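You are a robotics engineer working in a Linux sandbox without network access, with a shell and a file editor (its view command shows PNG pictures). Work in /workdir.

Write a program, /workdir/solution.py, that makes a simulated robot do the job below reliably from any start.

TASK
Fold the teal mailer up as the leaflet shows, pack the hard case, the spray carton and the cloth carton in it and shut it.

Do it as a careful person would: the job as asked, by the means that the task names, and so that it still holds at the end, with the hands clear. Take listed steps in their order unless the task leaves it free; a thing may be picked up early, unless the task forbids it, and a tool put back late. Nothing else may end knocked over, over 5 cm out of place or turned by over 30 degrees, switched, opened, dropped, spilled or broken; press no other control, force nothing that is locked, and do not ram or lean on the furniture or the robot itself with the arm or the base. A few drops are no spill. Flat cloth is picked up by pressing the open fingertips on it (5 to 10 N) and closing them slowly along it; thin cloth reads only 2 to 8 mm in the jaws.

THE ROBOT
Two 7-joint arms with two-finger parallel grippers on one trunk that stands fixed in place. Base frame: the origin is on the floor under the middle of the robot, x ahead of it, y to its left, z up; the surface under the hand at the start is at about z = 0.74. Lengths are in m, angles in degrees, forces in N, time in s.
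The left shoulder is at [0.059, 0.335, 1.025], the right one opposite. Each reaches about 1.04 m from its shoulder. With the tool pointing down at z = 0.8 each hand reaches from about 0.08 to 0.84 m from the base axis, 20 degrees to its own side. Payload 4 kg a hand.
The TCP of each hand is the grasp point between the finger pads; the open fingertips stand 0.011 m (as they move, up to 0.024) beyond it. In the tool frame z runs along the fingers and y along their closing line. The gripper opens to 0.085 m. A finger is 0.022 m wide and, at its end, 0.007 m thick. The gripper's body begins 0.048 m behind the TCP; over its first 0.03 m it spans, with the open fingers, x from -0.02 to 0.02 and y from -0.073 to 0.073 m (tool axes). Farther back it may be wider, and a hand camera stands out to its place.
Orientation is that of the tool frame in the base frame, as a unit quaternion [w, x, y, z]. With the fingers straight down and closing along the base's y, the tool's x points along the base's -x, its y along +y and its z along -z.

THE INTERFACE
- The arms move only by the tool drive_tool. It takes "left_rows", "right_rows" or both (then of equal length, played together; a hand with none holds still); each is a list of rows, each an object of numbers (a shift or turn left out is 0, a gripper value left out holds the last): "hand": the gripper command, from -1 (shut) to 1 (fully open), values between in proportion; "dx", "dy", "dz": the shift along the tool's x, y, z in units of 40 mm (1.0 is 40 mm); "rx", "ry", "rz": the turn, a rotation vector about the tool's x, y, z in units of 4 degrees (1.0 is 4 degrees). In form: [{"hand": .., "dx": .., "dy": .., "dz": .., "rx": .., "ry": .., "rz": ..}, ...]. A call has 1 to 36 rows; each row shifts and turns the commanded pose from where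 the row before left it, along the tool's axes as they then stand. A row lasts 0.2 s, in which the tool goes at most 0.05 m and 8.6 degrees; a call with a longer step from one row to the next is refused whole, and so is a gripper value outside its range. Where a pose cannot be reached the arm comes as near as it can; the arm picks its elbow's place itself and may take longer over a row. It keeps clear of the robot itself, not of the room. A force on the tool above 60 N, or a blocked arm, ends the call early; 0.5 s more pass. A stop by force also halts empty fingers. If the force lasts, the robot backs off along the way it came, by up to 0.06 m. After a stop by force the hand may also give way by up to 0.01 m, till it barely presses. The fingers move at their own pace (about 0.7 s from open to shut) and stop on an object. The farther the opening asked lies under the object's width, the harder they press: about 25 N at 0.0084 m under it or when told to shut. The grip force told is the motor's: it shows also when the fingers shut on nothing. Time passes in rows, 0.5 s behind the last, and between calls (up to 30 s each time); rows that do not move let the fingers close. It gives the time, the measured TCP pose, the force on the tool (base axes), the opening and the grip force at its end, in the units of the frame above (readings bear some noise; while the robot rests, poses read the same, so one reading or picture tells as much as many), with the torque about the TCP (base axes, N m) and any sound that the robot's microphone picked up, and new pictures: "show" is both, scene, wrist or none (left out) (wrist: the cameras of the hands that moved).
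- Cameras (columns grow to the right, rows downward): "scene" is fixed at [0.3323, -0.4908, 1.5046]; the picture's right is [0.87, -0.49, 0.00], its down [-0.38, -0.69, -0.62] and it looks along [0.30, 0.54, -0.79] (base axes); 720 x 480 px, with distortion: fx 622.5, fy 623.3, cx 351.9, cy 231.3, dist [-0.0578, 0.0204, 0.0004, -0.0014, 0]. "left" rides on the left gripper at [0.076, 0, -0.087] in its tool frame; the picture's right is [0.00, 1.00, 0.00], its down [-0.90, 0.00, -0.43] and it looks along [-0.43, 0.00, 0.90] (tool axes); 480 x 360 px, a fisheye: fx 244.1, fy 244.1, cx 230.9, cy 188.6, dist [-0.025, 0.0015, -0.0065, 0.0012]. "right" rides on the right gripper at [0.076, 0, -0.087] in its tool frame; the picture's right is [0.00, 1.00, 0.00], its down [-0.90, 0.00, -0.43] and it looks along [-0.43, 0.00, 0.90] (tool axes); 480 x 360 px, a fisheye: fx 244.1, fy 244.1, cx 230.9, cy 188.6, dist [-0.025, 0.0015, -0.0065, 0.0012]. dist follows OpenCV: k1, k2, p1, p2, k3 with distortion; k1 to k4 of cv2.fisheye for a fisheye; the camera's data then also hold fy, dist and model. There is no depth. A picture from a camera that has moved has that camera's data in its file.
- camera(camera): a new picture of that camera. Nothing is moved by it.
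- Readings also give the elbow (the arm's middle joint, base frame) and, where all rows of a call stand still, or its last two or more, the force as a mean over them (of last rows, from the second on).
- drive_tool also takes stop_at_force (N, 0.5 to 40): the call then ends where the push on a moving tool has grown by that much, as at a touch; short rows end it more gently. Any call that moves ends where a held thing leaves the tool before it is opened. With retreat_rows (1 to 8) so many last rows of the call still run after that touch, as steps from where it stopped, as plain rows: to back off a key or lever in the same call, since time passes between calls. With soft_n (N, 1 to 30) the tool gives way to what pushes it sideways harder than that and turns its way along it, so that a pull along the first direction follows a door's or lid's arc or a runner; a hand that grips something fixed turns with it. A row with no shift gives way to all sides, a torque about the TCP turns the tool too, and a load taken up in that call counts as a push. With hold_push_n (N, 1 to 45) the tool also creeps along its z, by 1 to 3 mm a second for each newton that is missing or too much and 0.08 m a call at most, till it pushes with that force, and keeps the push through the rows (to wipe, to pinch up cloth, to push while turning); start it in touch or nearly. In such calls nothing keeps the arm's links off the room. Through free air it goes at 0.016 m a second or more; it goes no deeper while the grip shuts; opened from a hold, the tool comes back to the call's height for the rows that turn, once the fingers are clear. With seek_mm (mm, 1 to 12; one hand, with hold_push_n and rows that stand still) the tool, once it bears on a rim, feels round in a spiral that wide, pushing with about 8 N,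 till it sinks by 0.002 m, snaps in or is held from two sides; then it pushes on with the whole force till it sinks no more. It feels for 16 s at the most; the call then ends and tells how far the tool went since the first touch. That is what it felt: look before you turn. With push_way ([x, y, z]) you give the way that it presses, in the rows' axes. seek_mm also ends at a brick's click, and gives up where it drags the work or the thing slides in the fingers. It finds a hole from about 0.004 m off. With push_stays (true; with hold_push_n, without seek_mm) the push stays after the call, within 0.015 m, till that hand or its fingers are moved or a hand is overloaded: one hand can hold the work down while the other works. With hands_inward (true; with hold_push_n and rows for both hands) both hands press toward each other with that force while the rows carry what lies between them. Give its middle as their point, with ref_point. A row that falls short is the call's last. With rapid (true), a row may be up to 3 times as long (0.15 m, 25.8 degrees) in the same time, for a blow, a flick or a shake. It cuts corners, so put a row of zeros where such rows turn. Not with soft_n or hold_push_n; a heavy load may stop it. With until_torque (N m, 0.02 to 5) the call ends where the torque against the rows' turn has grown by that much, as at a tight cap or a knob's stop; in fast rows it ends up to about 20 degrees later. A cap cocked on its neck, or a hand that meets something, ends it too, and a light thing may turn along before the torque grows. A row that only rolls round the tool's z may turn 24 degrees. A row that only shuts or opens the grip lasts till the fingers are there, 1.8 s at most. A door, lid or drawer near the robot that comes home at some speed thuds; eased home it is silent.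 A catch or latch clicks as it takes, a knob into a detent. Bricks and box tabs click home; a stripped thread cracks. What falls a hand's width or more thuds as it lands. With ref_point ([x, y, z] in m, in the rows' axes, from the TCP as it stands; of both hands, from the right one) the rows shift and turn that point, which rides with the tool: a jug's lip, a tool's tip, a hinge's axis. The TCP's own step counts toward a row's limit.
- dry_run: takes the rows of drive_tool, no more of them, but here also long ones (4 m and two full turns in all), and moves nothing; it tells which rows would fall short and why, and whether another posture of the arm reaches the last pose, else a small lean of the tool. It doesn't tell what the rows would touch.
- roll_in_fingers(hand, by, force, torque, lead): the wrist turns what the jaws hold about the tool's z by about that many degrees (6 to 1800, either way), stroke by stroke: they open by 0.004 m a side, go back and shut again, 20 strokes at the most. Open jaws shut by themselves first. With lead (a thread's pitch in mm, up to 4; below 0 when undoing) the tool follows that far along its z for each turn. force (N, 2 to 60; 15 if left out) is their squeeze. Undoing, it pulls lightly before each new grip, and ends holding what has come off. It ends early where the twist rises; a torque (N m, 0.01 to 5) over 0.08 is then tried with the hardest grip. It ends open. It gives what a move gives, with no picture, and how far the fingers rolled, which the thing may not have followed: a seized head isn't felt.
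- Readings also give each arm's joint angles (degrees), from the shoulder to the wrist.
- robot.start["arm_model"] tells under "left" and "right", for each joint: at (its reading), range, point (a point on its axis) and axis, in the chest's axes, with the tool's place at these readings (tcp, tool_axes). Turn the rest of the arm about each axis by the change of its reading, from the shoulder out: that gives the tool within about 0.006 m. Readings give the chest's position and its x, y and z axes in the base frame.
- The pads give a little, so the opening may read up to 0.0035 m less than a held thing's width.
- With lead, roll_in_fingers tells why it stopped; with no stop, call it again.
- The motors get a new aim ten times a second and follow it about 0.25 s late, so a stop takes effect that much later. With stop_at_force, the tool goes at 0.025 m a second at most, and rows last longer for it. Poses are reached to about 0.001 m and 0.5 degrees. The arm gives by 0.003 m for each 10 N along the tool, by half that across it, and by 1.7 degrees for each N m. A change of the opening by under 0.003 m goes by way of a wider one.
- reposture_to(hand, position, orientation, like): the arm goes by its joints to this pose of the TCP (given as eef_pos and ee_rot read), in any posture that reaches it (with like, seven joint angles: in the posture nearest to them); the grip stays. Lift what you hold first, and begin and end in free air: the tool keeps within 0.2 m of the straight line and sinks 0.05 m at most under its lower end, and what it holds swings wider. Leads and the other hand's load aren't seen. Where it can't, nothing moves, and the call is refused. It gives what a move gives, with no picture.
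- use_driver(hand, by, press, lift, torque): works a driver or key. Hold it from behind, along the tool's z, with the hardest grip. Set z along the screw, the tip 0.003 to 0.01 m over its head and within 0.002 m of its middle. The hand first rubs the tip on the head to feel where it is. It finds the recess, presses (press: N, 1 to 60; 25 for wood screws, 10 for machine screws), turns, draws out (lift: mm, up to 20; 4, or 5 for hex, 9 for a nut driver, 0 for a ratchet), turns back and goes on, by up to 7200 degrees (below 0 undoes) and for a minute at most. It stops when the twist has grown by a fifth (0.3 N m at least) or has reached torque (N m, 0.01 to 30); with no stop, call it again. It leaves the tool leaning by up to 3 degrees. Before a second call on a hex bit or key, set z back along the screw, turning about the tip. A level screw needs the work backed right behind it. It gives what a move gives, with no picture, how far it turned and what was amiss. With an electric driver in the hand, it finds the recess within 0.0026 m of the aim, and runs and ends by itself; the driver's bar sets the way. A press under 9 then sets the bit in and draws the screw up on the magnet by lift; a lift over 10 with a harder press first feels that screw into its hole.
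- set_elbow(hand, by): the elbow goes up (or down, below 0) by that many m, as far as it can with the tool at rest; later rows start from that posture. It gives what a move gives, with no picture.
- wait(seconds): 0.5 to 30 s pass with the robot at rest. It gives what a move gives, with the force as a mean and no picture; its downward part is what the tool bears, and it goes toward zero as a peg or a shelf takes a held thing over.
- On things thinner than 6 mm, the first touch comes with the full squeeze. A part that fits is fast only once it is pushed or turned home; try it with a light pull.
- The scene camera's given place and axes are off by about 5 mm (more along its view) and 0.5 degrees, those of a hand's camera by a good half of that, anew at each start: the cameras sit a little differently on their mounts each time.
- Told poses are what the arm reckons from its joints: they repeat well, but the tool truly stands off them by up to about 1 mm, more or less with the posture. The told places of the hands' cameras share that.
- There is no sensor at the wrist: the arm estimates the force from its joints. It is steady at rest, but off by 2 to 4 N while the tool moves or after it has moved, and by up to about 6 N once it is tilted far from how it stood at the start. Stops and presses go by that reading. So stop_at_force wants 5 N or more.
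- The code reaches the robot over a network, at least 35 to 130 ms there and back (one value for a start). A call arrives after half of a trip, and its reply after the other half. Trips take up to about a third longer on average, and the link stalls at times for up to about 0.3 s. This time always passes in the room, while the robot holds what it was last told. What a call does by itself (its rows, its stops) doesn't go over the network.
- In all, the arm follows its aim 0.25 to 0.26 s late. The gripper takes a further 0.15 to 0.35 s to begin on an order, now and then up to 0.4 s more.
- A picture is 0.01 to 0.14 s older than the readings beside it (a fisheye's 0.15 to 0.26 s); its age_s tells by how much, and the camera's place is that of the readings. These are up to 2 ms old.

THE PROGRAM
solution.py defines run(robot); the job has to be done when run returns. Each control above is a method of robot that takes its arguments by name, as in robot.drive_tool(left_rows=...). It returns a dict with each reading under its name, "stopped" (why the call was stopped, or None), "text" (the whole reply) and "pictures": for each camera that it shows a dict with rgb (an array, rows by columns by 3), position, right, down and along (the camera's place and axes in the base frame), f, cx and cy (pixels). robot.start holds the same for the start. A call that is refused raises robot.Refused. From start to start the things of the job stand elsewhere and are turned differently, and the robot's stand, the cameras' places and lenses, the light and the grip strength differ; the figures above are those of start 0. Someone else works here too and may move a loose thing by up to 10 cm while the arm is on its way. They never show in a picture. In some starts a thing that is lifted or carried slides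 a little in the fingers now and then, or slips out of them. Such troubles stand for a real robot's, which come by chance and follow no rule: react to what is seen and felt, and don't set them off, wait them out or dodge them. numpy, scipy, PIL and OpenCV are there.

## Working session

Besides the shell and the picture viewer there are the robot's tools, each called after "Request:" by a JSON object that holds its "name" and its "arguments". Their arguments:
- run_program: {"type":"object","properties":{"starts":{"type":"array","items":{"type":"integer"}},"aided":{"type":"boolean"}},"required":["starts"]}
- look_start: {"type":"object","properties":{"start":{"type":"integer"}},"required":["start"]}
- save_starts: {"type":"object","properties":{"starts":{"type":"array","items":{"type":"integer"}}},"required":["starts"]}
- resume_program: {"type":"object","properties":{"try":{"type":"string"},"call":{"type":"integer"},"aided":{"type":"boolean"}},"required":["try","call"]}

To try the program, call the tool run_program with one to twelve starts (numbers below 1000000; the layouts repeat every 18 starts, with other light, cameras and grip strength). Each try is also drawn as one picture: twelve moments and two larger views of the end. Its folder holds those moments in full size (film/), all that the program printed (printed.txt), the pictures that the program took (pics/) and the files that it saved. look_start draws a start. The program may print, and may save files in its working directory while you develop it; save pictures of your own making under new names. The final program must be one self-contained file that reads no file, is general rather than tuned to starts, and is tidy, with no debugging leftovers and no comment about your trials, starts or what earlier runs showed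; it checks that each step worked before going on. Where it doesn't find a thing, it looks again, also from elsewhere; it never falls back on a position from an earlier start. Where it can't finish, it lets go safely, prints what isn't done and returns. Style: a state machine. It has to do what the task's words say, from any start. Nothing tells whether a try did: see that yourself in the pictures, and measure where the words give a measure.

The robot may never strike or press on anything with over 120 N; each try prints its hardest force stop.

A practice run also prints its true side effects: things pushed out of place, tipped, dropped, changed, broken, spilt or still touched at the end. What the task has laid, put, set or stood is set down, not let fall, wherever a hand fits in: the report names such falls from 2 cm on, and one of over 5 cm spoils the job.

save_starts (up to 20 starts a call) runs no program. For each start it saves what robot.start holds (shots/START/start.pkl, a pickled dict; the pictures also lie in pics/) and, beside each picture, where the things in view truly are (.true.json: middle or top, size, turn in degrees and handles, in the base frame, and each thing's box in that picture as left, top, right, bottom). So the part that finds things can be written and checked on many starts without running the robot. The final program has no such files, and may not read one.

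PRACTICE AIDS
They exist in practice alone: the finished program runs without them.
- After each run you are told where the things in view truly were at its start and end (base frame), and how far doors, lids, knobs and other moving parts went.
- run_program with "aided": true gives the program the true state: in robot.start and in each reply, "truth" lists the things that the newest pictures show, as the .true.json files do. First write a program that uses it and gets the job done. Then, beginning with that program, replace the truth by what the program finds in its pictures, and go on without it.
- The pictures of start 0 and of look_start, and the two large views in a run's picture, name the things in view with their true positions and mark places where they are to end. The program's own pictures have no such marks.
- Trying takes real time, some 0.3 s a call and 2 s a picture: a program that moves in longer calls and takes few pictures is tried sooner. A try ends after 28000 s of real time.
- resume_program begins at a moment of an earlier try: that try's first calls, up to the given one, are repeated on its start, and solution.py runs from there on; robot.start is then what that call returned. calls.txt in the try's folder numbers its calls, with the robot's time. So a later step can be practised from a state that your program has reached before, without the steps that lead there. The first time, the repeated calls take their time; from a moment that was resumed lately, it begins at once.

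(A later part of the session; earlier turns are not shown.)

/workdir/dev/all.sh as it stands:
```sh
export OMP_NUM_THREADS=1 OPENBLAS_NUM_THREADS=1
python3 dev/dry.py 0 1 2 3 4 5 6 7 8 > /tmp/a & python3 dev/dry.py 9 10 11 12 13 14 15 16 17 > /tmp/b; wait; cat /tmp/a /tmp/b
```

```bash
cd /workdir && cat src/p0_core.py
```

```text
"""Folds the teal mailer, packs the three things in it and shuts it.

Lengths are in mm and angles in degrees. The mailer's own frame has its origin on the table under the
middle of the floor panel: u runs to the right, v toward the lid and w up.
"""
import re
from collections import Counter, namedtuple
from functools import partial

import cv2
import numpy as np
from scipy import ndimage
from scipy.spatial.distance import cdist
from scipy.spatial.transform import Rotation

HANDS = ("left", "right")
SIDE = {"left": -1, "right": 1}
OTHER = {"left": "right", "right": "left"}
EX, EY, EZ = np.eye(3)
TABLE = 740.0
FAST, BRISK, SLOW, CREEP = 45.0, 25.0, 12.0, 5.0  # mm a row


class Setback(Exception):
    """A step did not go as it should."""


# ---------------------------------------------------------------- geometry

def unit(v):
    v = np.asarray(v, float)
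    return v / np.linalg.norm(v, axis=-1, keepdims=True)


def sin(a):
    return np.sin(np.radians(a))


def cos(a):
    return np.cos(np.radians(a))


def bearing(v):
    return float(np.degrees(np.arctan2(v[1], v[0])))


def wrap(a, period=360.0):
    return (a + period / 2) % period - period / 2


def turn(axis, angle):
    return Rotation.from_rotvec(unit(axis) * np.radians(angle)).as_matrix()


def span(a, b, step):
    """Values from a (left out) to b, at most a step apart."""
    return np.linspace(a, b, int(np.ceil(abs(b - a) / step - 1e-9)) + 1)[1:]


def attitude(camera, lean=0.0, toward=0.0):
    """Tool axes: fingers down, the camera at one bearing, then the wrist leant toward another."""
    down = turn(EZ, camera) @ np.diag([1.0, -1.0, -1.0])
    return turn([-sin(toward), cos(toward), 0], lean) @ down


def fingertip(gap):
    """How far the fingertips stand beyond the TCP at this opening."""
    return np.sqrt(57.15 ** 2 - (gap / 2 - 5.5) ** 2) - 32.9


Aim = namedtuple("Aim", "p R gap pace", defaults=(None, None, None, FAST))
PAUSE = Aim()


def spin(R, to):
    return np.degrees(Rotation.from_matrix(R.T @ to).as_rotvec())


def between(aim, end, share):
    part = Rotation.from_rotvec(share * np.radians(spin(aim.R, end.R))).as_matrix()
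    return end._replace(p=aim.p + share * (end.p - aim.p), R=aim.R @ part)


def offset(aim, by, pace=FAST):
    return aim._replace(p=aim.p + by, pace=pace)


class Frame:
    """A frame on the table; with mirror = -1 its u axis and all aims in it are mirrored."""

    def __init__(self, x, y, yaw, mirror=1):
        self.origin = np.array([x, y, TABLE])
        self.axes = turn(EZ, yaw) @ np.diag([mirror, 1.0, 1.0])
        self.mirror = mirror

    def point(self, uvw):
        return self.origin + np.asarray(uvw, float) @ self.axes.T

    def local(self, point):
        return (np.asarray(point, float) - self.origin) @ self.axes

    def aim(self, uvw, R, gap=0.0, pace=FAST, at=(0.0, 0.0)):
        """The aim that puts the point `at` (tool x, y) of the fingertips' plane on uvw."""
        tcp = np.asarray(uvw, float) - R @ [at[0], at[1], fingertip(gap)]
        return Aim(self.point(tcp), self.axes @ R @ np.diag([1.0, self.mirror, 1.0]), gap, pace)


# ---------------------------------------------------------------- arms

LIMBS = (420.7, 314.4, 309.5)
JOINT_COMFORT = np.array([140, 120, 150, 141, 160, 102, 160])


def shoulder(hand):
    return np.array([60.0, -330.0 * SIDE[hand], 1025.0])


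def wrist_reach(hand, aim):
    return aim.p - LIMBS[2] * aim.R[:, 2] - shoulder(hand)


def raised(hand, aim):
    """The aim, lifted if need be to clear all that stands on the table, and drawn in to stay within reach."""
    aim = offset(aim, max(0.0, TABLE + 270 - aim.p[2]) * EZ)
    x, y, z = wrist_reach(hand, aim)
    return offset(aim, min(0.0, np.sqrt(680 ** 2 - z ** 2) - np.hypot(x, y)) * unit([x, y, 0]))


def skeleton(hand, joints):
    """Shoulder, elbow, wrist and TCP, the tool's axes and the joints' axes. Rolls count anticlockwise."""
    points, axes, link = [shoulder(hand)], [], np.eye(3)
    for i, (s, c) in enumerate(zip(sin(joints), cos(joints))):
        axes.append(link[:, 2 - i % 2])
        link = link @ ([[c, 0, s], [0, 1, 0], [-s, 0, c]] if i % 2 else [[c, -s, 0], [s, c, 0], [0, 0, 1]])
        if i % 2:
            points.append(points[-1] + LIMBS[i // 2] * link[:, 2])
    return np.array(points), link * [-1, -1, 1], np.array(axes)


def joints_for(hand, aim, swivel):
    """Joint angles that reach the aim, with the elbow swung from upright by swivel."""
    reach = wrist_reach(hand, aim)
    length, along = np.linalg.norm(reach), unit(reach)
    c = np.clip((LIMBS[0] ** 2 + length ** 2 - LIMBS[1] ** 2) / (2 * LIMBS[0] * length), -1, 0.999)
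    upper = along * c + np.sqrt(1 - c * c) * turn(along, swivel) @ unit(EZ - along * along[2])
    angles, link = [], np.eye(3)
    for limb in (upper, unit(reach - LIMBS[0] * upper), aim.R[:, 2]):
        limb = link.T @ limb
        angles += [bearing(limb), np.degrees(np.arccos(np.clip(limb[2], -1, 1)))]
        link = link @ turn(EZ, angles[-2]) @ turn(EY, angles[-1])
    if abs(angles[0]) + abs(angles[2]) > 180:
        angles[:3] = wrap(angles[0] + 180), -angles[1], wrap(angles[2] + 180)
    return np.array(angles + [bearing(-link.T @ aim.R[:, 0])])


def strain(hand, joints, points, room):
    """High near a joint's limit, with two rolls in line, or with the elbow low, near the wall or the trunk."""
    x, y, z = points[1] * [1, -SIDE[hand], 1]
    rolls = np.abs(joints[[2, 4]]) - 90
    return (8 * np.maximum(np.abs(joints) - JOINT_COMFORT, 0).sum()
            + 6 * np.maximum(22 - np.hypot(joints[[1, 5, 1]], [*rolls / 2, joints[5]]), 0).sum()
            + np.maximum(rolls - 10, 0).sum()
            + 0.1 * (1450 - z) + 0.4 * max(0, y - 350) + 2 * max(0, 130 - y)
            + 4 * max(0, 180 - np.hypot(x + 80, y)) + 20 * max(0, points[1, 1] + 100 - room))


def awkwardness(hand, joints, aims, room, enough=np.inf):
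    """The worst strain as the arm follows the aims, with these joint angles at the first."""
    worst, aims = 0.0, [aim for aim in aims if aim.R is not None]
    for aim in (between(a, b, share) for a, b in zip(aims, aims[1:]) for share in (0.5, 1)):
        reach = np.linalg.norm(wrist_reach(hand, aim))
        worst = max(worst, 20 * (255 - reach), 40 * (reach - 722))
        for _ in range(40):
            points, R, axes = skeleton(hand, joints)
            worst = max(worst, strain(hand, joints, points, room))
            if worst > enough:
                return worst
            error = np.r_[(aim.p - points[3]) / 1000, cv2.Rodrigues(aim.R @ R.T)[0].ravel()]
            size = max(np.linalg.norm(error[:3]) / 0.025, np.linalg.norm(error[3:]) / 0.1)
            if size < 0.3:
                break
            jacobian = np.c_[np.cross(axes, points[3] - points[[0, 0, 1, 1, 2, 2, 2]]) / 1000, axes].T
            step = jacobian.T @ np.linalg.solve(jacobian @ jacobian.T + 1e-5 * np.eye(6), error / max(1, size))
            joints = joints + np.degrees(step)
    return worst


def detour(hand, joints, goal, room):
    """The strain, and the tool's swing, on the way from one posture to another."""
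    way = np.linspace(joints, goal, 9)
    points = np.array([skeleton(hand, q)[0] for q in way])
    swing = np.linalg.norm(points[:, 3] - np.linspace(points[0, 3], points[-1, 3], 9), axis=1).max()
    return max(strain(hand, q, p, room) for q, p in zip(way[2:], points[2:])), 0.3 * max(0, swing - 100)


class Arms:
    """Turns lists of aims into rows and keeps track of the commanded poses."""

    def __init__(self, robot):
        self.robot = robot
        self.reply = robot.start
        self.heard = ""
        self.carrying = None
        self.wall = 500.0
        self.aim = {hand: self.measured(hand) for hand in HANDS}

    def measured(self, hand):
        w, *xyz = self.reply[hand + "_ee_rot"]
        return Aim(1000 * np.array(self.reply[hand + "_eef_pos"]), Rotation.from_quat([*xyz, w]).as_matrix(),
                   1000 * self.reply[hand + "_gripper_width"])

    def force(self, hand):
        return np.array(self.reply[hand + "_ft_force"], float)

    def shifted(self, hand, by, gap=None, pace=FAST):
        return Aim(self.aim[hand].p + by, None, gap, pace)

    def steps(self, paths):
        """Cuts the paths, whose aims are reached together, into one set of aims for each row."""
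        steps, now = [], {hand: self.aim[hand] for hand in paths}
        for i in range(max(map(len, paths.values()))):
            ends = {hand: Aim(*(old if new is None else new for old, new in zip(now[hand], path[i])))
                    if i < len(path) else now[hand] for hand, path in paths.items()}
            count = int(np.ceil(max(max(np.linalg.norm(end.p - now[hand].p) / end.pace, 1,
                                        np.linalg.norm(spin(now[hand].R, end.R)) / 8.4)
                                    for hand, end in ends.items()) - 1e-6))
            steps += [{hand: between(now[hand], end, (k + 1) / count) for hand, end in ends.items()}
                      for k in range(count)]
            now = ends
        return steps

    def rows(self, hand, aims):
        rows = []
        for last, aim in zip([self.aim[hand]] + aims, aims):
            values = np.r_[(aim.p - last.p) @ last.R / 40, spin(last.R, aim.R) / 4]
            rows.append(dict(zip(("dx", "dy", "dz", "rx", "ry", "rz"), values.round(7).tolist())))
            if aim.gap != last.gap:
                rows[-1]["hand"] = float(np.clip(aim.gap / 42.5 - 1, -1, 1))
        return rows

    def move(self, paths, **options):
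        """Drives the hands through their aims. Returns False if an asked-for touch ended the move."""
        steps = self.steps(paths)
        while steps:
            batch, before = steps[:36], dict(self.aim)
            self.reply = self.robot.drive_tool(
                **{hand + "_rows": self.rows(hand, [step[hand] for step in batch]) for hand in batch[0]}, **options)
            self.heard += self.reply["text"]
            stop = self.reply["stopped"] or "".join(re.findall(r".*out of reach.*", self.reply["text"]))
            if not stop:
                self.aim.update(batch[-1])
                steps = steps[36:]
                continue
            self.aim = {hand: self.measured(hand)._replace(**{} if hand in paths else {"gap": before[hand].gap})
                        for hand in HANDS}
            row = re.search(r"row (\d+)", stop)
            if "left the tool" in stop and row and not self.carrying:
                # Springy card that gives way between the fingers reads like a thing that has left them.
                rest = [{**before, **step} for step in steps[int(row.group(1)) - 1:]]
                steps = self.steps({hand: [step[hand] for step in rest] for hand in HANDS})
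            elif "stop_at_force" in options and "left the tool" not in stop:
                return False
            else:
                raise Setback(stop)
        return True

    def go(self, hand, *aims, **options):
        return self.move({hand: aims}, **options)

    def wait(self, seconds):
        self.reply = self.robot.wait(seconds=seconds)
        self.heard += self.reply["text"]

    def plan(self, hand, aim, *later):
        """The strain of following these aims, and the joint angles to change to first, if that lessens it."""
        signs = np.array([SIDE[hand], 1, -SIDE[hand], 1, -SIDE[hand], 1, -SIDE[hand]])
        joints = signs * self.reply[hand + "_joint angles"]
        least, best = awkwardness(hand, joints, (self.aim[hand], aim, *later), self.wall, 5000) - 35, None
        for swivel in sorted(range(-64, 65, 8), key=abs) if least > 10 else ():
            posture = joints_for(hand, raised(hand, aim), swivel)
            cost, swing = detour(hand, joints, posture, self.wall)
            cost = swing + max(cost, awkwardness(hand, posture, (aim, aim, *later), self.wall, least - swing))
            if cost < least:
                least, best = cost, (signs * posture).tolist()
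        return least, best

    def repose(self, hand, aim, *later):
        """Goes to the aim through free air. If the later aims want another posture, it changes to it high up."""
        cost, posture = self.plan(hand, aim, *later)
        if cost > 100: import sys; print("repose", hand, round(cost), bool(posture), sys._getframe(1).f_code.co_name)  #D
        if posture:
            self.go(hand, raised(hand, self.aim[hand]))
            *xyz, w = Rotation.from_matrix(aim.R).as_quat().tolist()
            try:
                self.reply = self.robot.reposture_to(hand=hand, position=(raised(hand, aim).p / 1000).tolist(),
                                                     orientation=[w, *xyz], like=posture)
            except self.robot.Refused:
                print("REFUSED")  #D
                self.go(hand, raised(hand, aim))
            if self.reply["stopped"]:
                self.aim = {hand: self.measured(hand) for hand in HANDS}
                raise Setback(self.reply["stopped"])
            self.aim[hand] = raised(hand, aim)._replace(gap=self.aim[hand].gap)
        self.go(hand, aim)
```

```bash
cd /workdir && cat build.py && cat dev/harness.py && python3 build.py help && sh dev/all.sh 2>&1 | tail -30
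```

```text
"""build.py [final] [help] [first=N] [last=N] [resume=runs/X/lookNN.pkz] [x=code] -> solution.py"""
import sys,glob,pickle,zlib
src=''.join(open(f).read() for f in sorted(glob.glob('/workdir/src/p*.py')))
o=dict((a.split('=',1)+[1])[:2] for a in sys.argv[1:])
if 'final' in o:
    src=''.join(l for l in src.splitlines(True) if not l.rstrip().endswith('#D')).replace("cost, posture = self.plan(hand, aim, *later)","_, posture = self.plan(hand, aim, *later)")
else:
    R=None
    if 'resume' in o:
        d=pickle.loads(zlib.decompress(open(o['resume'],'rb').read())); T=d['truth']; sh={k:float(v) for k,v in d['prior'].items()}
        sh.update({n:t['now'] for n,t in T.items() if 'now' in t and n in sh})
        R=(*map(float,d['room']),d['holder'],{h:m.tolist() for h,m in d['mounts'].items()},sh,{n:(1000*t['centre'][0],1000*t['centre'][1],t['yaw']) for n,t in T.items() if n.endswith(('case','carton'))})
    src+=open('/workdir/dev/harness.py').read()+'PATIENCE=%s;'%o.get('tries',2)+'HELP=%r;FIRST=%d;LAST=%d;RESUME=%r;EXTRA=%r\n'%('help' in o,int(o.get('first',0)),int(o.get('last',99)),R,[o['x']] if 'x' in o else [])
open(o.get('out','/workdir/solution.py'),'w').write(src)


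import pickle, zlib
SHORT = lambda n: ''.join(w[0] for w in n.split()).upper()
class Dev(Job):
    truth = {}; last = {}; fresh = {}; n = 0; ns = 0
    def take(s, r):
        T = {t['name'].replace('teal mailer ', ''): t for t in r.get('truth') or []}
        s.truth.update(T); s.fresh.update(T)
    def tshape(s, T):
        o = {n: t['now'] for n, t in T.items() if 'now' in t and n in PANELS}; m = T.get('teal mailer')
        if m: o.update(x=1000 * m['centre'][0], y=1000 * m['centre'][1], yaw=s.shape.get('yaw', -90) + wrap(m['yaw'] - s.shape.get('yaw', -90), 180), tilt=m['tilt'])
        return o
    def news(s, t):
        o = ['%s%.0f' % (SHORT(n) if n in PANELS else n, v) for n, v in t.items() if abs(s.last.get(n, 0) - v) >= 1.5 and not s.last.update({n: v})]
        snd = [l[:40] for l in s.arms.heard.split('\n') if 'heard' in l]; o += snd[s.ns:]; s.ns = len(snd)
        return ' '.join(o)
    def snap(s, aims):
        v = Job.snap(s, aims); s.fresh = {}; s.take(s.arms.reply); s.raw = s.arms.reply; return v
    def dump(s, **k):
        s.n += 1; open('look%02d.pkz' % s.n, 'wb').write(zlib.compress(pickle.dumps(dict(reply=dict(s.raw), prior=s.shape, mounts=s.mounts, truth=s.truth, fresh=list(s.fresh), room=(s.edge, s.middle), holder=s.holder, **k))))
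    def compare(s, shape, q, sought, lost):
        t = s.tshape(s.fresh); s.dump(sought=sought, lost=lost)
        if not t:
            print('look%d t%.0f q%.2f' % (s.n, s.arms.reply['t'], q), s.news(shape)); return shape, q
        e = {n: shape[n] - v for n, v in t.items() if n in shape}
        print('look%d t%.0f q%.2f' % (s.n, s.arms.reply['t'], q), s.news(t), '| err', ' '.join('%s%+.*f' % (SHORT(n) if n in PANELS else n, n in POSE, v) for n, v in e.items() if abs(v) > (3.5 if n in PANELS and n != 'back wall' else 1.2)))
        bad = {n: t[n] for n, v in e.items() if abs(v) > (10 if n in PANELS else 4)} if HELP else {}
        return {**shape, **bad}, 1.0 if HELP else q
    def tell(s, name, *more):
        t = s.fresh.get(name); p = s.items[name]; s.dump(item=name)
        print(' ', name, 's%.2f' % find_item.score, *[m if m is None else m.round(1) for m in more or [p]], *(['err', np.round([*(p[:2] - 1000 * np.array(t['centre'][:2])), wrap(p[2] - t['yaw'], 180)], 1), 'tilt%d' % t['tilt'] * (t['tilt'] > 2)] if t else []))
    def note(s, tag, *cams):
        a = s.arms; A = turn(EZ, -90); o = ''; s.fresh = {}
        for h in HANDS:
            e = (a.measured(h).p - a.aim[h].p) @ A
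            if h == s.holder and np.linalg.norm(e[:2]) < 3 and 3 < e[2] < 9: continue
            if np.linalg.norm(e) > 2.5 or abs(a.measured(h).gap - a.aim[h].gap) > 1: o += ' %s e%s g%.1f' % (h[0].upper(), e.round(0).astype(int).tolist(), a.measured(h).gap)
        for c in cams[:2 if 'truth' in a.robot.start else 0]: s.take(a.robot.camera(camera=c))
        o = (o + ' ' + s.news(s.tshape(s.fresh))).replace(', ', ',')
        if o.strip(): print('  ' + tag + o)
def dev(robot, states):
    j = vars(robot).get('job', Dev)(robot)
    if RESUME:
        j.edge, j.middle, j.holder, j.mounts, j.shape, j.items = RESUME; j.mounts = {h: np.array(m) for h, m in j.mounts.items()}; j.arms.wall = j.middle + 459
        j.room = np.minimum(np.linalg.norm(GRID[..., :2] - (j.edge + 278, j.middle - 385), axis=-1) - 50, np.linalg.norm(GRID[..., :2] - (j.edge + 223, j.middle - 530), axis=-1) - 80)
        if j.holder: a = j.arms; a.aim[j.holder] = a.aim[j.holder]._replace(p=a.aim[j.holder].p - 5 * EZ, gap=0.0)
    for code in EXTRA: exec(code, {**globals(), 'j': j, 'a': j.arms})
    return j, states[FIRST:LAST]
0 300 0 t831 
1 250 0 t758 release_front:rj4 2; set_back:leaf 11; grip_front:rj4 1;
2 300 0 t772 
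3 350 50 t764 
4 300 0 t776 
5 400 0 t750 
6 400 0 t721 
7 300 0 t774 
8 300 0 t795 slide:wall 10; snap_from:wall 8;
9 350 100 t757 pick:wall 11; snap:wall 11;
10 250 0 t766 release_front:rj4 2; set_back:leaf 11; grip_front:rj4 1;
11 350 50 t746 raise_back:lj7 0;
12 400 0 t730 
13 300 0 t801 
14 350 50 t764 
15 400 0 t719 
16 300 0 t837 
17 350 50 t815 
```

```bash
cd /workdir && cat src/p3_moves.py
```

```text
# ---------------------------------------------------------------- the work place

GRID = np.stack(np.meshgrid(np.arange(150.0, 950, 5), np.arange(-600.0, 700, 5), [TABLE], indexing="ij"), -1)[:, :, 0]
OVERHANG = 42.0


def footprint(name, pose, margin=0.0):
    return (np.abs(Frame(*pose).local(GRID)) <= np.divide(ITEMS[name].size, 2) + margin).all(-1)


def distance_to(cells):
    return 5 * ndimage.distance_transform_edt(~cells)


class Bench:
    """What is known of the table, the mailer and the things, and the looks that keep it true."""

    def __init__(self, robot):
        self.arms = Arms(robot)
        self.mounts = {hand: np.zeros(6) for hand in HANDS}
        self.shape = dict.fromkeys(PANELS, 0.0)
        self.items, self.views = {}, []
        self.edge = self.middle = self.room = self.holder = None

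    @property
    def pose(self):
        return np.array([self.shape[key] for key in POSE])

    def frame(self, hand="right"):
        """The mailer's frame, mirrored so that u points to that hand's side."""
        return Frame(*self.pose, SIDE[hand])

    def snap(self, aims):
        """Takes the hands to these aims and returns what their cameras see there."""
        arms = self.arms
        arms.move({hand: [aim, PAUSE] for hand, aim in aims.items()}, show="wrist")
        poses = {hand: arms.measured(hand) for hand in HANDS}
        return [View(hand, arms.reply["pictures"][hand], poses, self.mounts[hand]) for hand in aims]

    def snap_from(self, aims):
        """As snap, for aims that may want another posture."""
        for hand, aim in aims.items():
            if self.arms.plan(hand, aim)[1]:
                self.arms.repose(hand, aim)
        return self.snap(aims)

    def overview(self, shift=0.0):
        """Views of the whole table, with the cameras turned two ways."""
        return [view for u, v, R in ((230, 0, attitude(180)), (190, -30, attitude(90, 15, -90)))
                for view in self.snap_from({hand: Frame(500, 50, -90, SIDE[hand]).aim((u + shift, v - shift, 320), R)
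                                            for hand in HANDS})]

    def look(self, sought=(), lost=False):
        """Looks at the mailer with the free hands and brings its shape up to date."""
        x, y = np.clip(self.pose[:2], [450, self.middle - 120], [560, self.middle])
        self.views = self.snap_from({hand: Frame(x, y, -90, SIDE[hand]).aim((170, -122, 260), attitude(90, 34, -90))
                                     for hand in HANDS if hand != self.holder})
        shape, quality = find_shape(self.views, self.shape, dict(sought), lost)
        shape, quality = self.compare(shape, quality, dict(sought), lost)  #D
        if quality < 0.4:
            raise Setback("the mailer does not look as it should")
        self.shape = shape

    def spot_items(self, views, names=ITEMS):
        """Notes where on the table these things are seen. Tells whether all of them are."""
        found = {name: find_item(views, name, (self.edge, self.edge + 450), (self.middle - 500, self.middle + 440))
                 for name in names}
        self.items.update({name: pose for name, pose in found.items() if pose is not None})
        return all(pose is not None for pose in found.values())

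    def packed(self, name):
        """The thing's u, v and turn in the box at the last look, if it is seen there."""
        x, y, yaw = self.pose
        pose = find_item(self.views, name, (x - 45, x + 46), (y - 78, y + 79), in_box=True)
        if pose is None:
            return None
        self.items[name] = pose
        return np.array([*self.frame().local((*pose[:2], TABLE))[:2], wrap(pose[2] - yaw, 180)])

    def map_room(self, views):
        """Notes how far each spot of the table is from whatever is no part of the job."""
        bare, _ = plan_view(views, lambda view: np.maximum(view.bare, view.tint[MAILER]), GRID[:, 0, 0], GRID[0, :, 1], 0)
        free = np.any([bare > 0.5, GRID[..., 0] < self.edge + 10, *(footprint(*it, 25) for it in self.items.items())], 0)
        self.room = distance_to(ndimage.binary_opening(~free, np.ones((3, 3))) | (GRID[..., 1] > self.middle + 415))

    def route(self):
        """Poses that take the flat blank to the table's edge, turning it where there is room for that."""
        here = self.pose
        poses = [here, (self.edge + 119 - OVERHANG, self.middle, here[2] + wrap(-90 - here[2]))]
        if abs(poses[1][2] - here[2]) > 8:
            x, y = np.clip(470, self.edge + 130, self.edge + 205), self.middle - 20
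            poses[1:1] = [(x + 42 * sin(yaw), y - 42 * cos(yaw), yaw) for yaw in (here[2], *span(here[2], poses[1][2], 4))]
        return np.array(poses)

    def work_area(self):
        """The cells that the blank will sweep, and those that the folding needs."""
        route, x, y = self.route(), GRID[..., 0], GRID[..., 1] - self.middle
        poses = [pose for a, b in zip(route, route[1:]) for pose in np.linspace(a, b, 2 + int(np.linalg.norm(b - a) / 12))]
        swept = np.any([panel_at(Frame(*pose).local(GRID)) >= 0 for pose in poses], 0)
        return (distance_to(swept) < 14) | (y < 245) & ((x < 600) & (y > -332) | (np.abs(x - 505) < 25) & (y > -375))

    def parking(self, hand, name, area):
        """The nearest free place for the thing outside that area."""
        yaw = 0 if ITEMS[name].lengthwise else 90
        extent = np.abs(turn(EZ, yaw) @ ITEMS[name].size)[:2] + 24
        blocked = ndimage.maximum_filter(area | (GRID[..., 0] < self.edge + 5), (extent / 5).astype(int))
        away = {other: np.linalg.norm(GRID[..., :2] - pose[:2], axis=-1) for other, pose in self.items.items()}
        reach = np.linalg.norm((GRID - shoulder(hand))[..., :2], axis=-1)
        free = np.all([~blocked, self.room > 62, reach > 275, reach < 660, GRID[..., 0] < self.edge + 360,
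                       *(away[other] > 100 for other in away if other != name)], 0)
        if not free.any():
            raise Setback("there is no free place for the " + name)
        return (*GRID[free][np.argmin(away[name][free]), :2], yaw)


# ---------------------------------------------------------------- folding

TIP_CORNERS = np.array([(x, s * y, z) for x in (-11, 11) for s in (-1, 1) for y, z in ((7, 0), (15, -8))], float)


def on_face(frame, spot, outward, R, pace=SLOW):
    """The aim at which the shut fingers' foremost corner touches a face at that spot."""
    corners = TIP_CORNERS @ R.T
    return frame.aim(np.asarray(spot) - corners[np.argmin(corners @ outward)], R, pace=pace)


def wall_face(end, angle, u, r):
    """A spot on the outside of the front (end -1) or back (end 1) wall, and the outward direction there."""
    outward = np.array([0, end * sin(angle), -cos(angle)])
    return np.array([u, end * (56.5 + r * cos(angle)), 1.5 + r * sin(angle)]) + 1.5 * outward, outward


def side_spot(angle, r=130.0):
    """A spot r from the floor on the outside of the side, with the outer wall at this angle."""
    return np.array([103.2, 0, 1.5]) + turn(EY, -angle) @ [r, 0, -1.5]


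def lid_spot(angle, r, off=0.0):
    """A spot r from the lid's crease and `off` outside its middle plane, with the lid folded by this angle."""
    return np.array([0, 56.5 - r * sin(angle) + off * cos(angle), 64.5 + r * cos(angle) + off * sin(angle)])


class Folder(Bench):
    """The moves that fold the mailer."""

    def cage(self, route):
        """For each hand, the inside corner of the blank and the attitude that suit this route best."""
        def best(hand, sign):
            options = []
            for camera in range(0, 360, 90):
                R = attitude(camera)
                corner = sign * ([153.8, 57.9, 0] + np.abs(R @ [11, 7.5, 0]))
                aims = [Frame(*pose).aim(corner, R) for pose in (*route[::6], route[-1])]
                cost, posture = self.arms.plan(hand, *aims)
                backward, overhang = np.max([(-aim.R[0, 0], self.edge - aim.p[0]) for aim in aims], axis=0)
                options.append((cost + 30 * bool(posture) + 20 * backward + max(0, overhang), corner, R))
            return min(options, key=lambda option: option[0])
        middle, pairs = (route[0, 2] + route[-1, 2]) / 2, []
        for sign in np.array([[1, 1, 0], [1, -1, 0]]):
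            leftward = sin(middle + bearing(sign * [158, 69, 0]))
            if abs(leftward) > 0.38:
                grips = {hand: best(hand, -SIDE[hand] * np.sign(leftward) * sign) for hand in HANDS}
                pairs.append((sum(grip[0] for grip in grips.values()) - 400 * abs(leftward), grips))
        return {hand: grip[1:] for hand, grip in min(pairs, key=lambda pair: pair[0])[1].items()}

    def slide(self, route):
        """Cages the flat blank by two opposite inside corners and takes it through these poses.

        Tells whether the blank still lay where the route begins.
        """
        def on_table(pose, spot, R, pace):
            # A fingertip that does not bear on the table climbs on to the card.
            aim = Frame(*pose).aim(spot, R)
            return offset(aim, np.interp(aim.p[0] - self.edge, [-2, 8], [0, -2.5]) * EZ, pace)
        paths = {}
        for hand, (corner, R) in self.cage(route).items():
            beside = corner + np.sign(corner) * [10, 12, 0]
            # The last turn is made the way that takes up the cage's slack.
            poses = [*route[1:-1], *(route[-1] + angle * np.sign(corner[0] * corner[1]) * EZ for angle in (5, -0.5))]
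            carry = [on_table(pose, corner, R, SLOW) for pose in poses]
            down, up = on_table(route[0], beside, R, CREEP), on_table(route[-1], beside, R, CREEP)
            paths[hand] = [offset(down, 15 * EZ), down, PAUSE, on_table(route[0], corner, R, CREEP), *carry,
                           PAUSE, PAUSE, up, offset(up, 130 * EZ)]
            self.arms.repose(hand, offset(down, 90 * EZ), *carry[::6], carry[-1])
        shape, quality = fit(self.snap(dict.fromkeys(HANDS, PAUSE)), self.shape, {"x": 6, "y": 6, "yaw": 2})
        print("hover q%.2f" % quality, np.round([shape[k] - self.shape[k] for k in POSE], 1))  #D
        if quality < 0.35 or np.hypot(shape["x"] - route[0, 0], shape["y"] - route[0, 1]) > 7:
            return False
        self.arms.move(paths)
        self.shape.update(zip(POSE, (*route[-1, :2], wrap(route[-1, 2]))))
        return True

    def press(self, hand, u, v, lean, gap=0.0, toward=0.0):
        """Aims that pin the card at (u, v), counted toward that hand's side, to the table."""
        frame, R = self.frame(hand), attitude(0, lean, toward)
        return [frame.aim((u, v, w), R, gap, pace, at=(11, 0)) for w, pace in ((70, FAST), (12, BRISK), (-11, CREEP))]

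    def lift_off(self, hand, by=80.0):
        return [self.arms.shifted(hand, 20 * EZ, pace=SLOW), self.arms.shifted(hand, by * EZ)]

    def raise_back(self):
        """Tips the blank over the table's edge to get a finger under the tuck flap, and creases the back wall."""
        arms, left, right = self.arms, self.frame("left"), self.frame("right")
        depth = 0.36 * (self.edge + 109 - self.pose[0]) - 2
        tip = [left.aim((-25, -116, w), attitude(0), pace=pace) for w, pace in ((120, FAST), (10, BRISK), (-depth, 3))]
        hold = self.press("left", 40, -28, 10)

        def under(angle, depth=25.0):
            R = attitude(90 + angle, np.interp(angle, [20, 70], [70, 50]))
            return right.aim(wall_face(1, angle, 85, 197)[0] + R @ [0, 0, depth], R, 85.0, BRISK, at=(0, 42.5))
        beside, sweep = under(18, -20), [under(angle) for angle in span(18, 95, 7)]
        arms.repose("right", offset(beside, 50 * EZ), *sweep[::3])
        arms.repose("left", tip[0], *hold)
        arms.move({"left": tip[1:], "right": [beside]})
        self.note("tipped", "right")  #D
        arms.go("right", under(18))
        arms.go("left", tip[1]._replace(pace=3), *hold)
        self.note("held", "right")  #D
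        arms.go("right", *sweep, *[PAUSE] * 8, *sweep[:2:-1], under(38), under(38, -25))
        self.note("back free", "left")  #D
        arms.go("left", *self.lift_off("left"))

    def set_back(self):
        """Folds the back wall far over, so that it springs back to upright."""
        arms, right = self.arms, self.frame("right")
        lift, push = attitude(180, 45), attitude(180, 20)

        def under(angle, u=67.0):
            spot = wall_face(1, angle, u, 203)[0] + [0, 13 * sin(angle), -18 - 15 * cos(angle)]
            return right.aim(spot, lift, pace=BRISK)

        def over(angle, pace=SLOW):
            return on_face(right, *wall_face(1, angle, -40, 56), push, pace)
        leaning = [on_face(right, *wall_face(1, angle, 67, 195), lift, BRISK) for angle in span(84, 124, 7)]
        hold = self.press("left", 205, 0, 10, 85.0)
        arms.repose("left", offset(hold[0], 60 * EZ), *hold)
        arms.repose("right", offset(under(30, 170), 70 * EZ), under(30, 115), under(84), over(130), over(160))
        arms.move({"left": hold, "right": [under(30, 115), under(30)]})
        arms.go("right", *map(under, span(30, 84, 7)), *leaning)
        arms.go("right", over(128, BRISK), over(143), over(170, 3))
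        arms.wait(6)
        arms.go("right", over(177, 3))
        arms.wait(12)
        self.note("back deep", "left")  #D
        arms.go("right", over(150), over(130), *leaning[::-1], under(80), under(70))
        arms.go("right", arms.shifted("right", right.axes @ [130, 0, 0]))
        arms.go("left", *self.lift_off("left"))

    def front_grip(self, hand, angle, gap, pace=SLOW):
        """The aim at which that hand has the front wall, standing at this angle, between its pads."""
        R = turn(EX, 90 - angle) @ attitude(90 + 90 * SIDE[hand], np.interp(angle, [55, 90], [0, 18]))
        spot, outward = wall_face(-1, angle, 52, 37)
        return self.frame(hand).aim(spot - 1.5 * outward, R, gap, pace)

    def raise_front(self):
        """Lifts the overhanging front wall and keeps hold of it."""
        arms, left, right = self.arms, self.frame("left"), self.frame("right")
        R = attitude(180, 37, -90)

        def under(angle, depth=12.0, below=0.0):
            return right.aim(wall_face(-1, angle, 52, 62.5)[0] + R @ [0, -below, depth], R, 30.0, SLOW, at=(0, -15))
        start = under(0, 12, 5)
        beside = offset(start, right.axes @ [0, -12, 0], BRISK)
        path = [right.aim((52, -135, 70), attitude(180, 15, -90), 30.0), offset(beside, 35 * EZ, BRISK),
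                beside, start, *map(under, span(0, 53, 6)), under(53, 25.5)]
        upright = [self.front_grip("right", angle, 0.0) for angle in span(53, 90, 8)]
        hold = self.press("left", 55, 0, 25, toward=40)
        arms.move({"left": hold, "right": [right.aim((200, 0, 170), attitude(180, 15))]})
        arms.repose("right", right.aim((90, -125, 150), attitude(180)), *path, *upright)
        arms.go("right", *path[:3], PAUSE, *path[3:])
        arms.go("right", self.front_grip("right", 53, 0.0, 3), PAUSE, PAUSE)
        self.note("pinched", "right")  #D
< truncated lines 275-315 >
...r_[arms.aim[hand].p[:2], grip.p[2] + 15], pace=SLOW), offset(grip, 15 * EZ, BRISK))
        self.check_grip(hand)
        arms.go(hand, grip, offset(grip, -6 * EZ, CREEP))

    def fold_flap(self, hand, end, hinge, height, reach, first, last):
        """Pushes a flap with an upright crease round and far over, so that it springs back to square."""
        arms, frame = self.arms, self.frame(hand)

        def behind(angle, out=0.0, up=0.0, pace=SLOW):
            outward, r = np.array([sin(angle), end * cos(angle), 0]), reach + out
            spot = np.array([hinge + r * cos(angle), end * (56.5 - r * sin(angle)), height + up]) + 1.5 * outward
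            toward = np.interp(angle, [-40, 0, 150], [25, 0, -45] if end > 0 else [0, 0, 20])
            return on_face(frame, spot, outward, attitude(toward, 40 if end > 0 else 30, toward), pace)
        above, sweep = behind(first, 8, 50, FAST), [behind(angle) for angle in span(first, last, 18)]
        clear = frame.aim((200, 0, height + 72), attitude(0, 30))
        arms.repose(hand, clear, above, *sweep[::3], sweep[-1])
        arms.go(hand, offset(above, frame.axes @ [70, 0, 0]), above, behind(first), *sweep)
        arms.wait(8)
        self.note("flap held", hand, OTHER[hand])  #D
        arms.go(hand, *map(behind, span(last, 60, 18)), behind(60, 8, 62, BRISK), clear)
        self.note("flap free", hand, OTHER[hand])  #D

    def raise_side(self, hand):
        """Gets a finger under the side's free end and creases the outer wall."""
        arms, frame, holder = self.arms, self.frame(hand), OTHER[hand]

        def under(angle, depth=12.0, pace=SLOW):
            R = attitude(90, 90 - np.clip(angle, 55, 80))
            return frame.aim(side_spot(angle) + R @ [0, 0, depth], R, 30.0, pace, at=(0, 15))
        beside = offset(under(7), frame.axes @ [18, 0, 0], BRISK)
        up = [under(angle) for angle in span(9, 88, 5)]
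        back = [*[under(angle, pace=BRISK) for angle in span(88, 35, 10)], under(35, -25, BRISK)]
        arms.repose(hand, offset(beside, frame.axes @ [-20, 0, 110]), beside, *up, *back)
        arms.go(hand, offset(beside, 40 * EZ, BRISK), beside)
        down = arms.aim[holder]
        arms.go(holder, arms.shifted(holder, 35 * EZ, pace=CREEP))
        arms.go(hand, under(7))
        arms.move({hand: [under(9)], holder: [down._replace(pace=CREEP)]})
        arms.go(hand, *up, *back, offset(back[-1], 30 * EZ))
        self.note("side raised", hand, holder)  #D

    def square_back(self, hand, angle):
        """Brings the back wall up to this angle, by a light push on the lid's wing."""
        frame, R = self.frame(hand), attitude(90, 30)
        path = [frame.aim((u, v, 130), R, 0.0, pace, at=(-11, 0)) for u, v, pace in
                ((200, 100, FAST), (122, 100, BRISK), (122, 72, SLOW), (122, 58 + 128 * cos(angle), 3))]
        self.arms.go(hand, *path, PAUSE, *path[-2::-1])
        self.note("squared", hand, OTHER[hand])  #D

    def astride(self, hand, gap, w, lean=0, pace=CREEP):
        """The aim with one finger outside the upright side wall, the other inside, and their tips at height w."""
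        R = turn(EY, lean) @ attitude(90, 33, -90)
        return self.frame(hand).aim([104.7 - gap * cos(lean), 3, w], R, gap, pace, at=(-11, -gap / 2))

    def roll_side(self, hand):
        """Aims that stand the side up and roll its inner wall over the ears."""
        frame, R = self.frame(hand), turn(EY, 20) @ attitude(90, 33, -90)

        def at_rim(angle, off=0.0):
            return frame.aim(side_spot(angle) + R @ [0, off, 16], R, 60.0, BRISK, at=(0, -43))

        def over(angle):
            spot = [103.2 - 52 * sin(angle), 0, 64.5 + 52 * cos(angle) + 1.5 * sin(angle)]
            return frame.aim(spot, R, 60.0, SLOW, at=(-11, -30 - 9 * cos(angle)))
        return [at_rim(33, 5), *map(at_rim, span(33, 80, 7)), *map(over, [0, *span(0, 90, 12)])]

    def cradle_side(self, hand):
        """Aims that stand a side up again that has been rolled and has sprung open."""
        def under(angle):
            R, gap = turn(EY, 74 - 0.6 * angle) @ attitude(90, 33, -90), np.interp(angle, [60, 90], [85, 60])
            return self.frame(hand).aim(side_spot(angle, 46), R, gap, SLOW, at=(-11, gap / 2))
        return [under(angle) for angle in span(30, 90, 10)]

    def latch(self, hand, up):
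        """After the aims `up`, squeezes the side and eases it till its tabs drop in. Tells whether they clicked."""
        arms, frame, astride = self.arms, self.frame(hand), partial(self.astride, hand)
        down = [astride(52, 55, 15), astride(46, 42, 8), astride(38, 36, 4), astride(32, 22), astride(32, 12)]
        home = astride(10.5, 12)
        away = [Aim(gap=32.0), astride(32, 36, pace=SLOW), astride(32, 74, pace=BRISK),
                frame.aim((190, -40, 130), attitude(90, 10, -90), 32.0)]
        arms.repose(hand, offset(up[0], -60 * up[0].R[:, 2] * [0, 1, 1]), *up, *down, *away, offset(away[-1], 140 * EZ))
        arms.go(hand, *up)
        self.note("up", hand, OTHER[hand])  #D
        arms.go(hand, *down, *[PAUSE] * 8)
        self.note("down", hand)  #D
        clicks = arms.heard.count("click")
        arms.go(hand, astride(22, 12), astride(16, 12), home._replace(gap=5.0), PAUSE,
                *[Aim(gap=gap) for gap in span(5, 13, 1)], PAUSE)
        for gap in (9.8, 9.2, 10.4, 8.6):
            self.note("squeezed", hand)  #D
            if arms.heard.count("click") > clicks:
                break
            # The tabs hover: with the wall over the slots, the palm drives them in.
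            arms.go(hand, Aim(gap=gap), PAUSE, arms.shifted(hand, -20 * EZ, pace=3), *[PAUSE] * 8)
            self.note("pecked", hand)  #D
            arms.go(hand, home._replace(gap=gap), Aim(gap=14.0))
        arms.go(hand, *away)
        return arms.heard.count("click") > clicks

    def crease_lid(self):
        """Takes the tuck flap and bends it forward and the lid back, out of the way for packing."""
        arms, right = self.arms, self.frame("right")

        def grip(share, gap=0.0, pace=SLOW):
            lid, flap = -70 * share, 55 * share
            spot = lid_spot(lid, 109.6) + 24 * np.array([0, -sin(flap), cos(flap)]) + 22 * EX
            return right.aim(spot, turn(EX, flap) @ attitude(180, 14), gap, pace)
        sweep, start = [grip(share) for share in span(0, 1, 0.1)], grip(0, 60.0, BRISK)
        arms.repose("right", offset(start, right.axes @ [60, 0, 70]), start, *sweep[::3])
        arms.go("right", offset(start, 55 * EZ), start, PAUSE, grip(0, pace=3), *[PAUSE] * 4)
        self.note("tuck pinched", "right")  #D
        arms.go("right", *sweep, *[PAUSE] * 5)
        self.note("tuck bent", "right", "scene")  #D
        loose = grip(0.56, 60.0)
        arms.go("right", *map(grip, span(1, 0.56, 0.1)), Aim(gap=60.0), offset(loose, -55 * loose.R[:, 2], BRISK))
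        self.note("tuck free", "right", "scene")  #D
        arms.go("right", right.aim((200, 0, 230), attitude(180)))


# ---------------------------------------------------------------- packing

class Packer(Folder):
    """The moves that carry the things and shut the box."""

    def steady(self, hand):
        """Pins the box by the top of that hand's side wall, clear of the opening."""
        frame, R = self.frame(hand), attitude(0, 25)
        path = [frame.aim((u, -5, w), R, 0.0, pace, at=(-11, 0))
                for u, w, pace in ((150, 150, FAST), (99, 90, BRISK), (99, 76, SLOW), (99, 62, CREEP))]
        self.arms.repose(hand, *path)
        self.arms.go(hand, *path[1:], PAUSE)

    def unsteady(self, hand):
        self.arms.go(hand, *self.lift_off(hand, 30), self.frame(hand).aim((220, 0, 180), attitude(0, 10)))

    def grips(self, hand, name, place):
        """The aims that grip the thing where it lies and hold it at the place, the ways round that suit the arm."""
        item = ITEMS[name]
        width = item.size[0 if item.lengthwise else 1]
        R = attitude(90, 12, -90) if item.lengthwise else attitude(0)

        def ways(x, y, yaw):
            return [Frame(x, y, yaw + half).aim((0, 0, item.size[2] - item.depth), R, width, SLOW) for half in (0, 180)]

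        def crowding(aim):
            leftmost = (aim.p + np.concatenate(hand_parts(width)) @ aim.R.T)[:, 1].max()
            i, j = ((aim.p + 80 * aim.R[:, 0] - GRID[0, 0])[:2] / 5).astype(int)
            cramped = hand == "right" and self.room[min(i, len(GRID) - 1), j] < 20
            return 20 * max(0, leftmost + 5 - self.arms.wall) + 150 * cramped

        def cost(pair):
            here, there = pair
            return (self.arms.plan(hand, offset(here, 110 * EZ), here, offset(there, 90 * EZ))[0]
                    + crowding(here) + crowding(there) + 0.2 * np.linalg.norm(spin(here.R, there.R)))
        return min(((here, there) for here in ways(*self.items[name]) for there in ways(*place)[:2 - item.lengthwise]),
                   key=cost)

    def pick(self, hand, name, place, via=(), in_box=False):
        """Has a close look at the thing and grips it. Returns the aim that holds it at the place."""
        arms = self.arms
        for _ in range(4):
            here, there = self.grips(hand, name, place)
            wide = min(85.0, here.gap + (8 if in_box else 28))
            back = np.minimum(-45 * here.R[:2, 0], [45, max(0, arms.wall - 100 - here.p[1])])
            hover = offset(here, [*back, 130])._replace(gap=wide)
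            arms.repose(hand, hover, here, *[there._replace(p=p + 110 * EZ) for p in (*via, there.p)], there)
            x, y, yaw = self.items[name]
            seen = find_item(self.snap({hand: PAUSE}), name, (x - 120, x + 120), (y - 120, y + 120), in_box)
            if seen is None:
                raise Setback("the %s is not where it was" % name)
            self.items[name], twist = seen, wrap(seen[2] - yaw, 180)
            self.tell(name)  #D
            if np.hypot(seen[0] - x, seen[1] - y) < 12 and abs(twist) < 12:
                break
        else:
            raise Setback("the %s does not lie still" % name)
        here = Aim(here.p + [seen[0] - x, seen[1] - y, 3 * in_box], turn(EZ, twist) @ here.R, wide, CREEP)
        arms.go(hand, offset(here, 80 * EZ), offset(here, 30 * EZ, BRISK))
        if not arms.go(hand, here, stop_at_force=12):
            raise Setback("the fingers met something on their way to the " + name)
        arms.go(hand, Aim(gap=there.gap - 9), PAUSE)
        if abs(arms.measured(hand).gap - there.gap + 1) > 3.5:
            raise Setback("the %s is not in the fingers" % name)
        arms.carrying = hand, here._replace(gap=there.gap - 9)
        return there._replace(gap=there.gap - 9)

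    def put(self, hand, aim, height, *via):
        """Carries the thing at this height to the aim and lowers it. Returns how far above the aim it came to rest."""
        arms = self.arms
        level = arms.carrying[1].p[2] + height
        arms.go(hand, arms.shifted(hand, 10 * EZ, pace=SLOW), Aim(np.r_[arms.aim[hand].p[:2], level], pace=BRISK),
                *[aim._replace(p=np.r_[p[:2], level], pace=BRISK) for p in (*via, aim.p)])
        arms.go(hand, aim._replace(pace=CREEP), stop_at_force=8)
        return arms.aim[hand].p[2] - aim.p[2]

    def release_item(self, hand):
        self.arms.carrying = None
        self.arms.go(hand, Aim(gap=self.arms.measured(hand).gap + 4), PAUSE, *self.lift_off(hand, 90))

    def push_back(self, hand):
        """Squares the case up against the back wall, with two fingers."""
        frame, R = self.frame(hand), attitude(90, 3, -90)
        path = [frame.aim((0, v, w), R, 70.0, pace) for v, w, pace in ((-45, 110, FAST), (-36, 70, BRISK), (-36, 22, SLOW))]
        push = frame.aim((0, 3, 20), attitude(90, 20, -90), 70.0, CREEP, at=(11, 0))
        self.arms.repose(hand, *path, push)
        self.arms.go(hand, *path[1:], push, PAUSE)
        self.note("pushed", hand)  #D
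        self.arms.go(hand, offset(push, frame.axes @ [0, -6, 5], SLOW), offset(push, frame.axes @ [0, -30, 100], BRISK))

    def centre_case(self, hand, u):
        """Drags the case to the middle from u (counted toward that hand's side), with the fingertips on its top."""
        frame, R, end = self.frame(hand), attitude(0, 8, -90), -u - 3 * np.sign(u)
        path = [frame.aim((at, 22, w), R, 0.0, pace) for at, w, pace in
                ((0, 100, FAST), (0, 48, BRISK), (0, 34, CREEP), (end, 34, 3), (end, 48, CREEP), (end, 100, BRISK))]
        self.arms.repose(hand, offset(path[0], frame.axes @ [0, -60, 20]), *path)
        self.arms.go(hand, *path[1:4], PAUSE, path[4], offset(path[5], frame.axes @ [0, -60, 20], BRISK))

    def close_lid(self):
        """Brings the lid over with one finger, while the other curls the tuck flap in behind the front wall."""
        arms, right = self.arms, self.frame("right")

        def behind(lid, r, lean, gap=85.0, pace=SLOW, beyond=0.0):
            R = turn(EX, -lean) @ attitude(0, 14)
            return right.aim(lid_spot(lid, r, 1.5) + 15 * EX + beyond * R[:, 2], R, gap, pace, at=(11, -gap / 2))

        def curl(lid, flap, r, reach, pace=CREEP):
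            rear = lid_spot(lid, r, 1.5)
            front = lid_spot(lid, 109.6) + lid_spot(lid + flap, reach, 1.5) - lid_spot(0, 0)
            return behind(lid, r, -bearing((rear - front)[1:]), np.linalg.norm(rear - front), pace)

        def hook(lid):
            return behind(lid, 109.6, 18, beyond=16)
        first = offset(hook(-45), right.axes @ [0, 10, 0], BRISK)
        sweep = [hook(lid) for lid in span(-45, 20, 8)]
        arms.repose("right", offset(first, 100 * EZ), first, *sweep[::3], curl(66, 108, 72, 28))
        arms.go("right", Aim(gap=85.0), first, *sweep)
        self.note("lid 20", "right")  #D
        arms.go("right", behind(30, 88, 22), behind(42, 82, 18), PAUSE)
        self.note("lid 42", "right")  #D
        arms.go("right", curl(44, 70, 78, 32), curl(46, 90, 75, 30), curl(48, 112, 72, 30), *[PAUSE] * 4)
        self.note("curled", "right")  #D
        arms.go("right", curl(58, 112, 72, 29), curl(64, 111, 72, 28), curl(70, 107, 72, 26), PAUSE)
        self.note("entered", "right")  #D
        arms.go("right", behind(74, 76, 0, 60.0, CREEP), behind(80, 80, 0, 70.0, CREEP), PAUSE)
        self.note("lid 80", "right")  #D
        arms.go("right", behind(90, 84, -8, 70.0, CREEP), behind(94, 84, -8, 70.0, 3), PAUSE)
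        self.note("down", "right")  #D

    def square_front(self):
        """Pushes the front wall up against the tuck flap, while the other hand holds the lid down."""
        frame, R = self.frame("left"), attitude(0, 30)
        path = [frame.aim((u, v, w), R, 0.0, pace, at=(0, -7)) for u, v, w, pace in
                ((110, -90, 110, FAST), (60, -85, 56, BRISK), (60, -70, 56, SLOW), (60, -57, 56, 3))]
        self.arms.go("left", *self.lift_off("left", 40), *path)
        self.arms.wait(8)
        self.note("front pushed", "left")  #D
        self.arms.go("left", *path[-2::-1], frame.aim((200, -90, 170), R))
```

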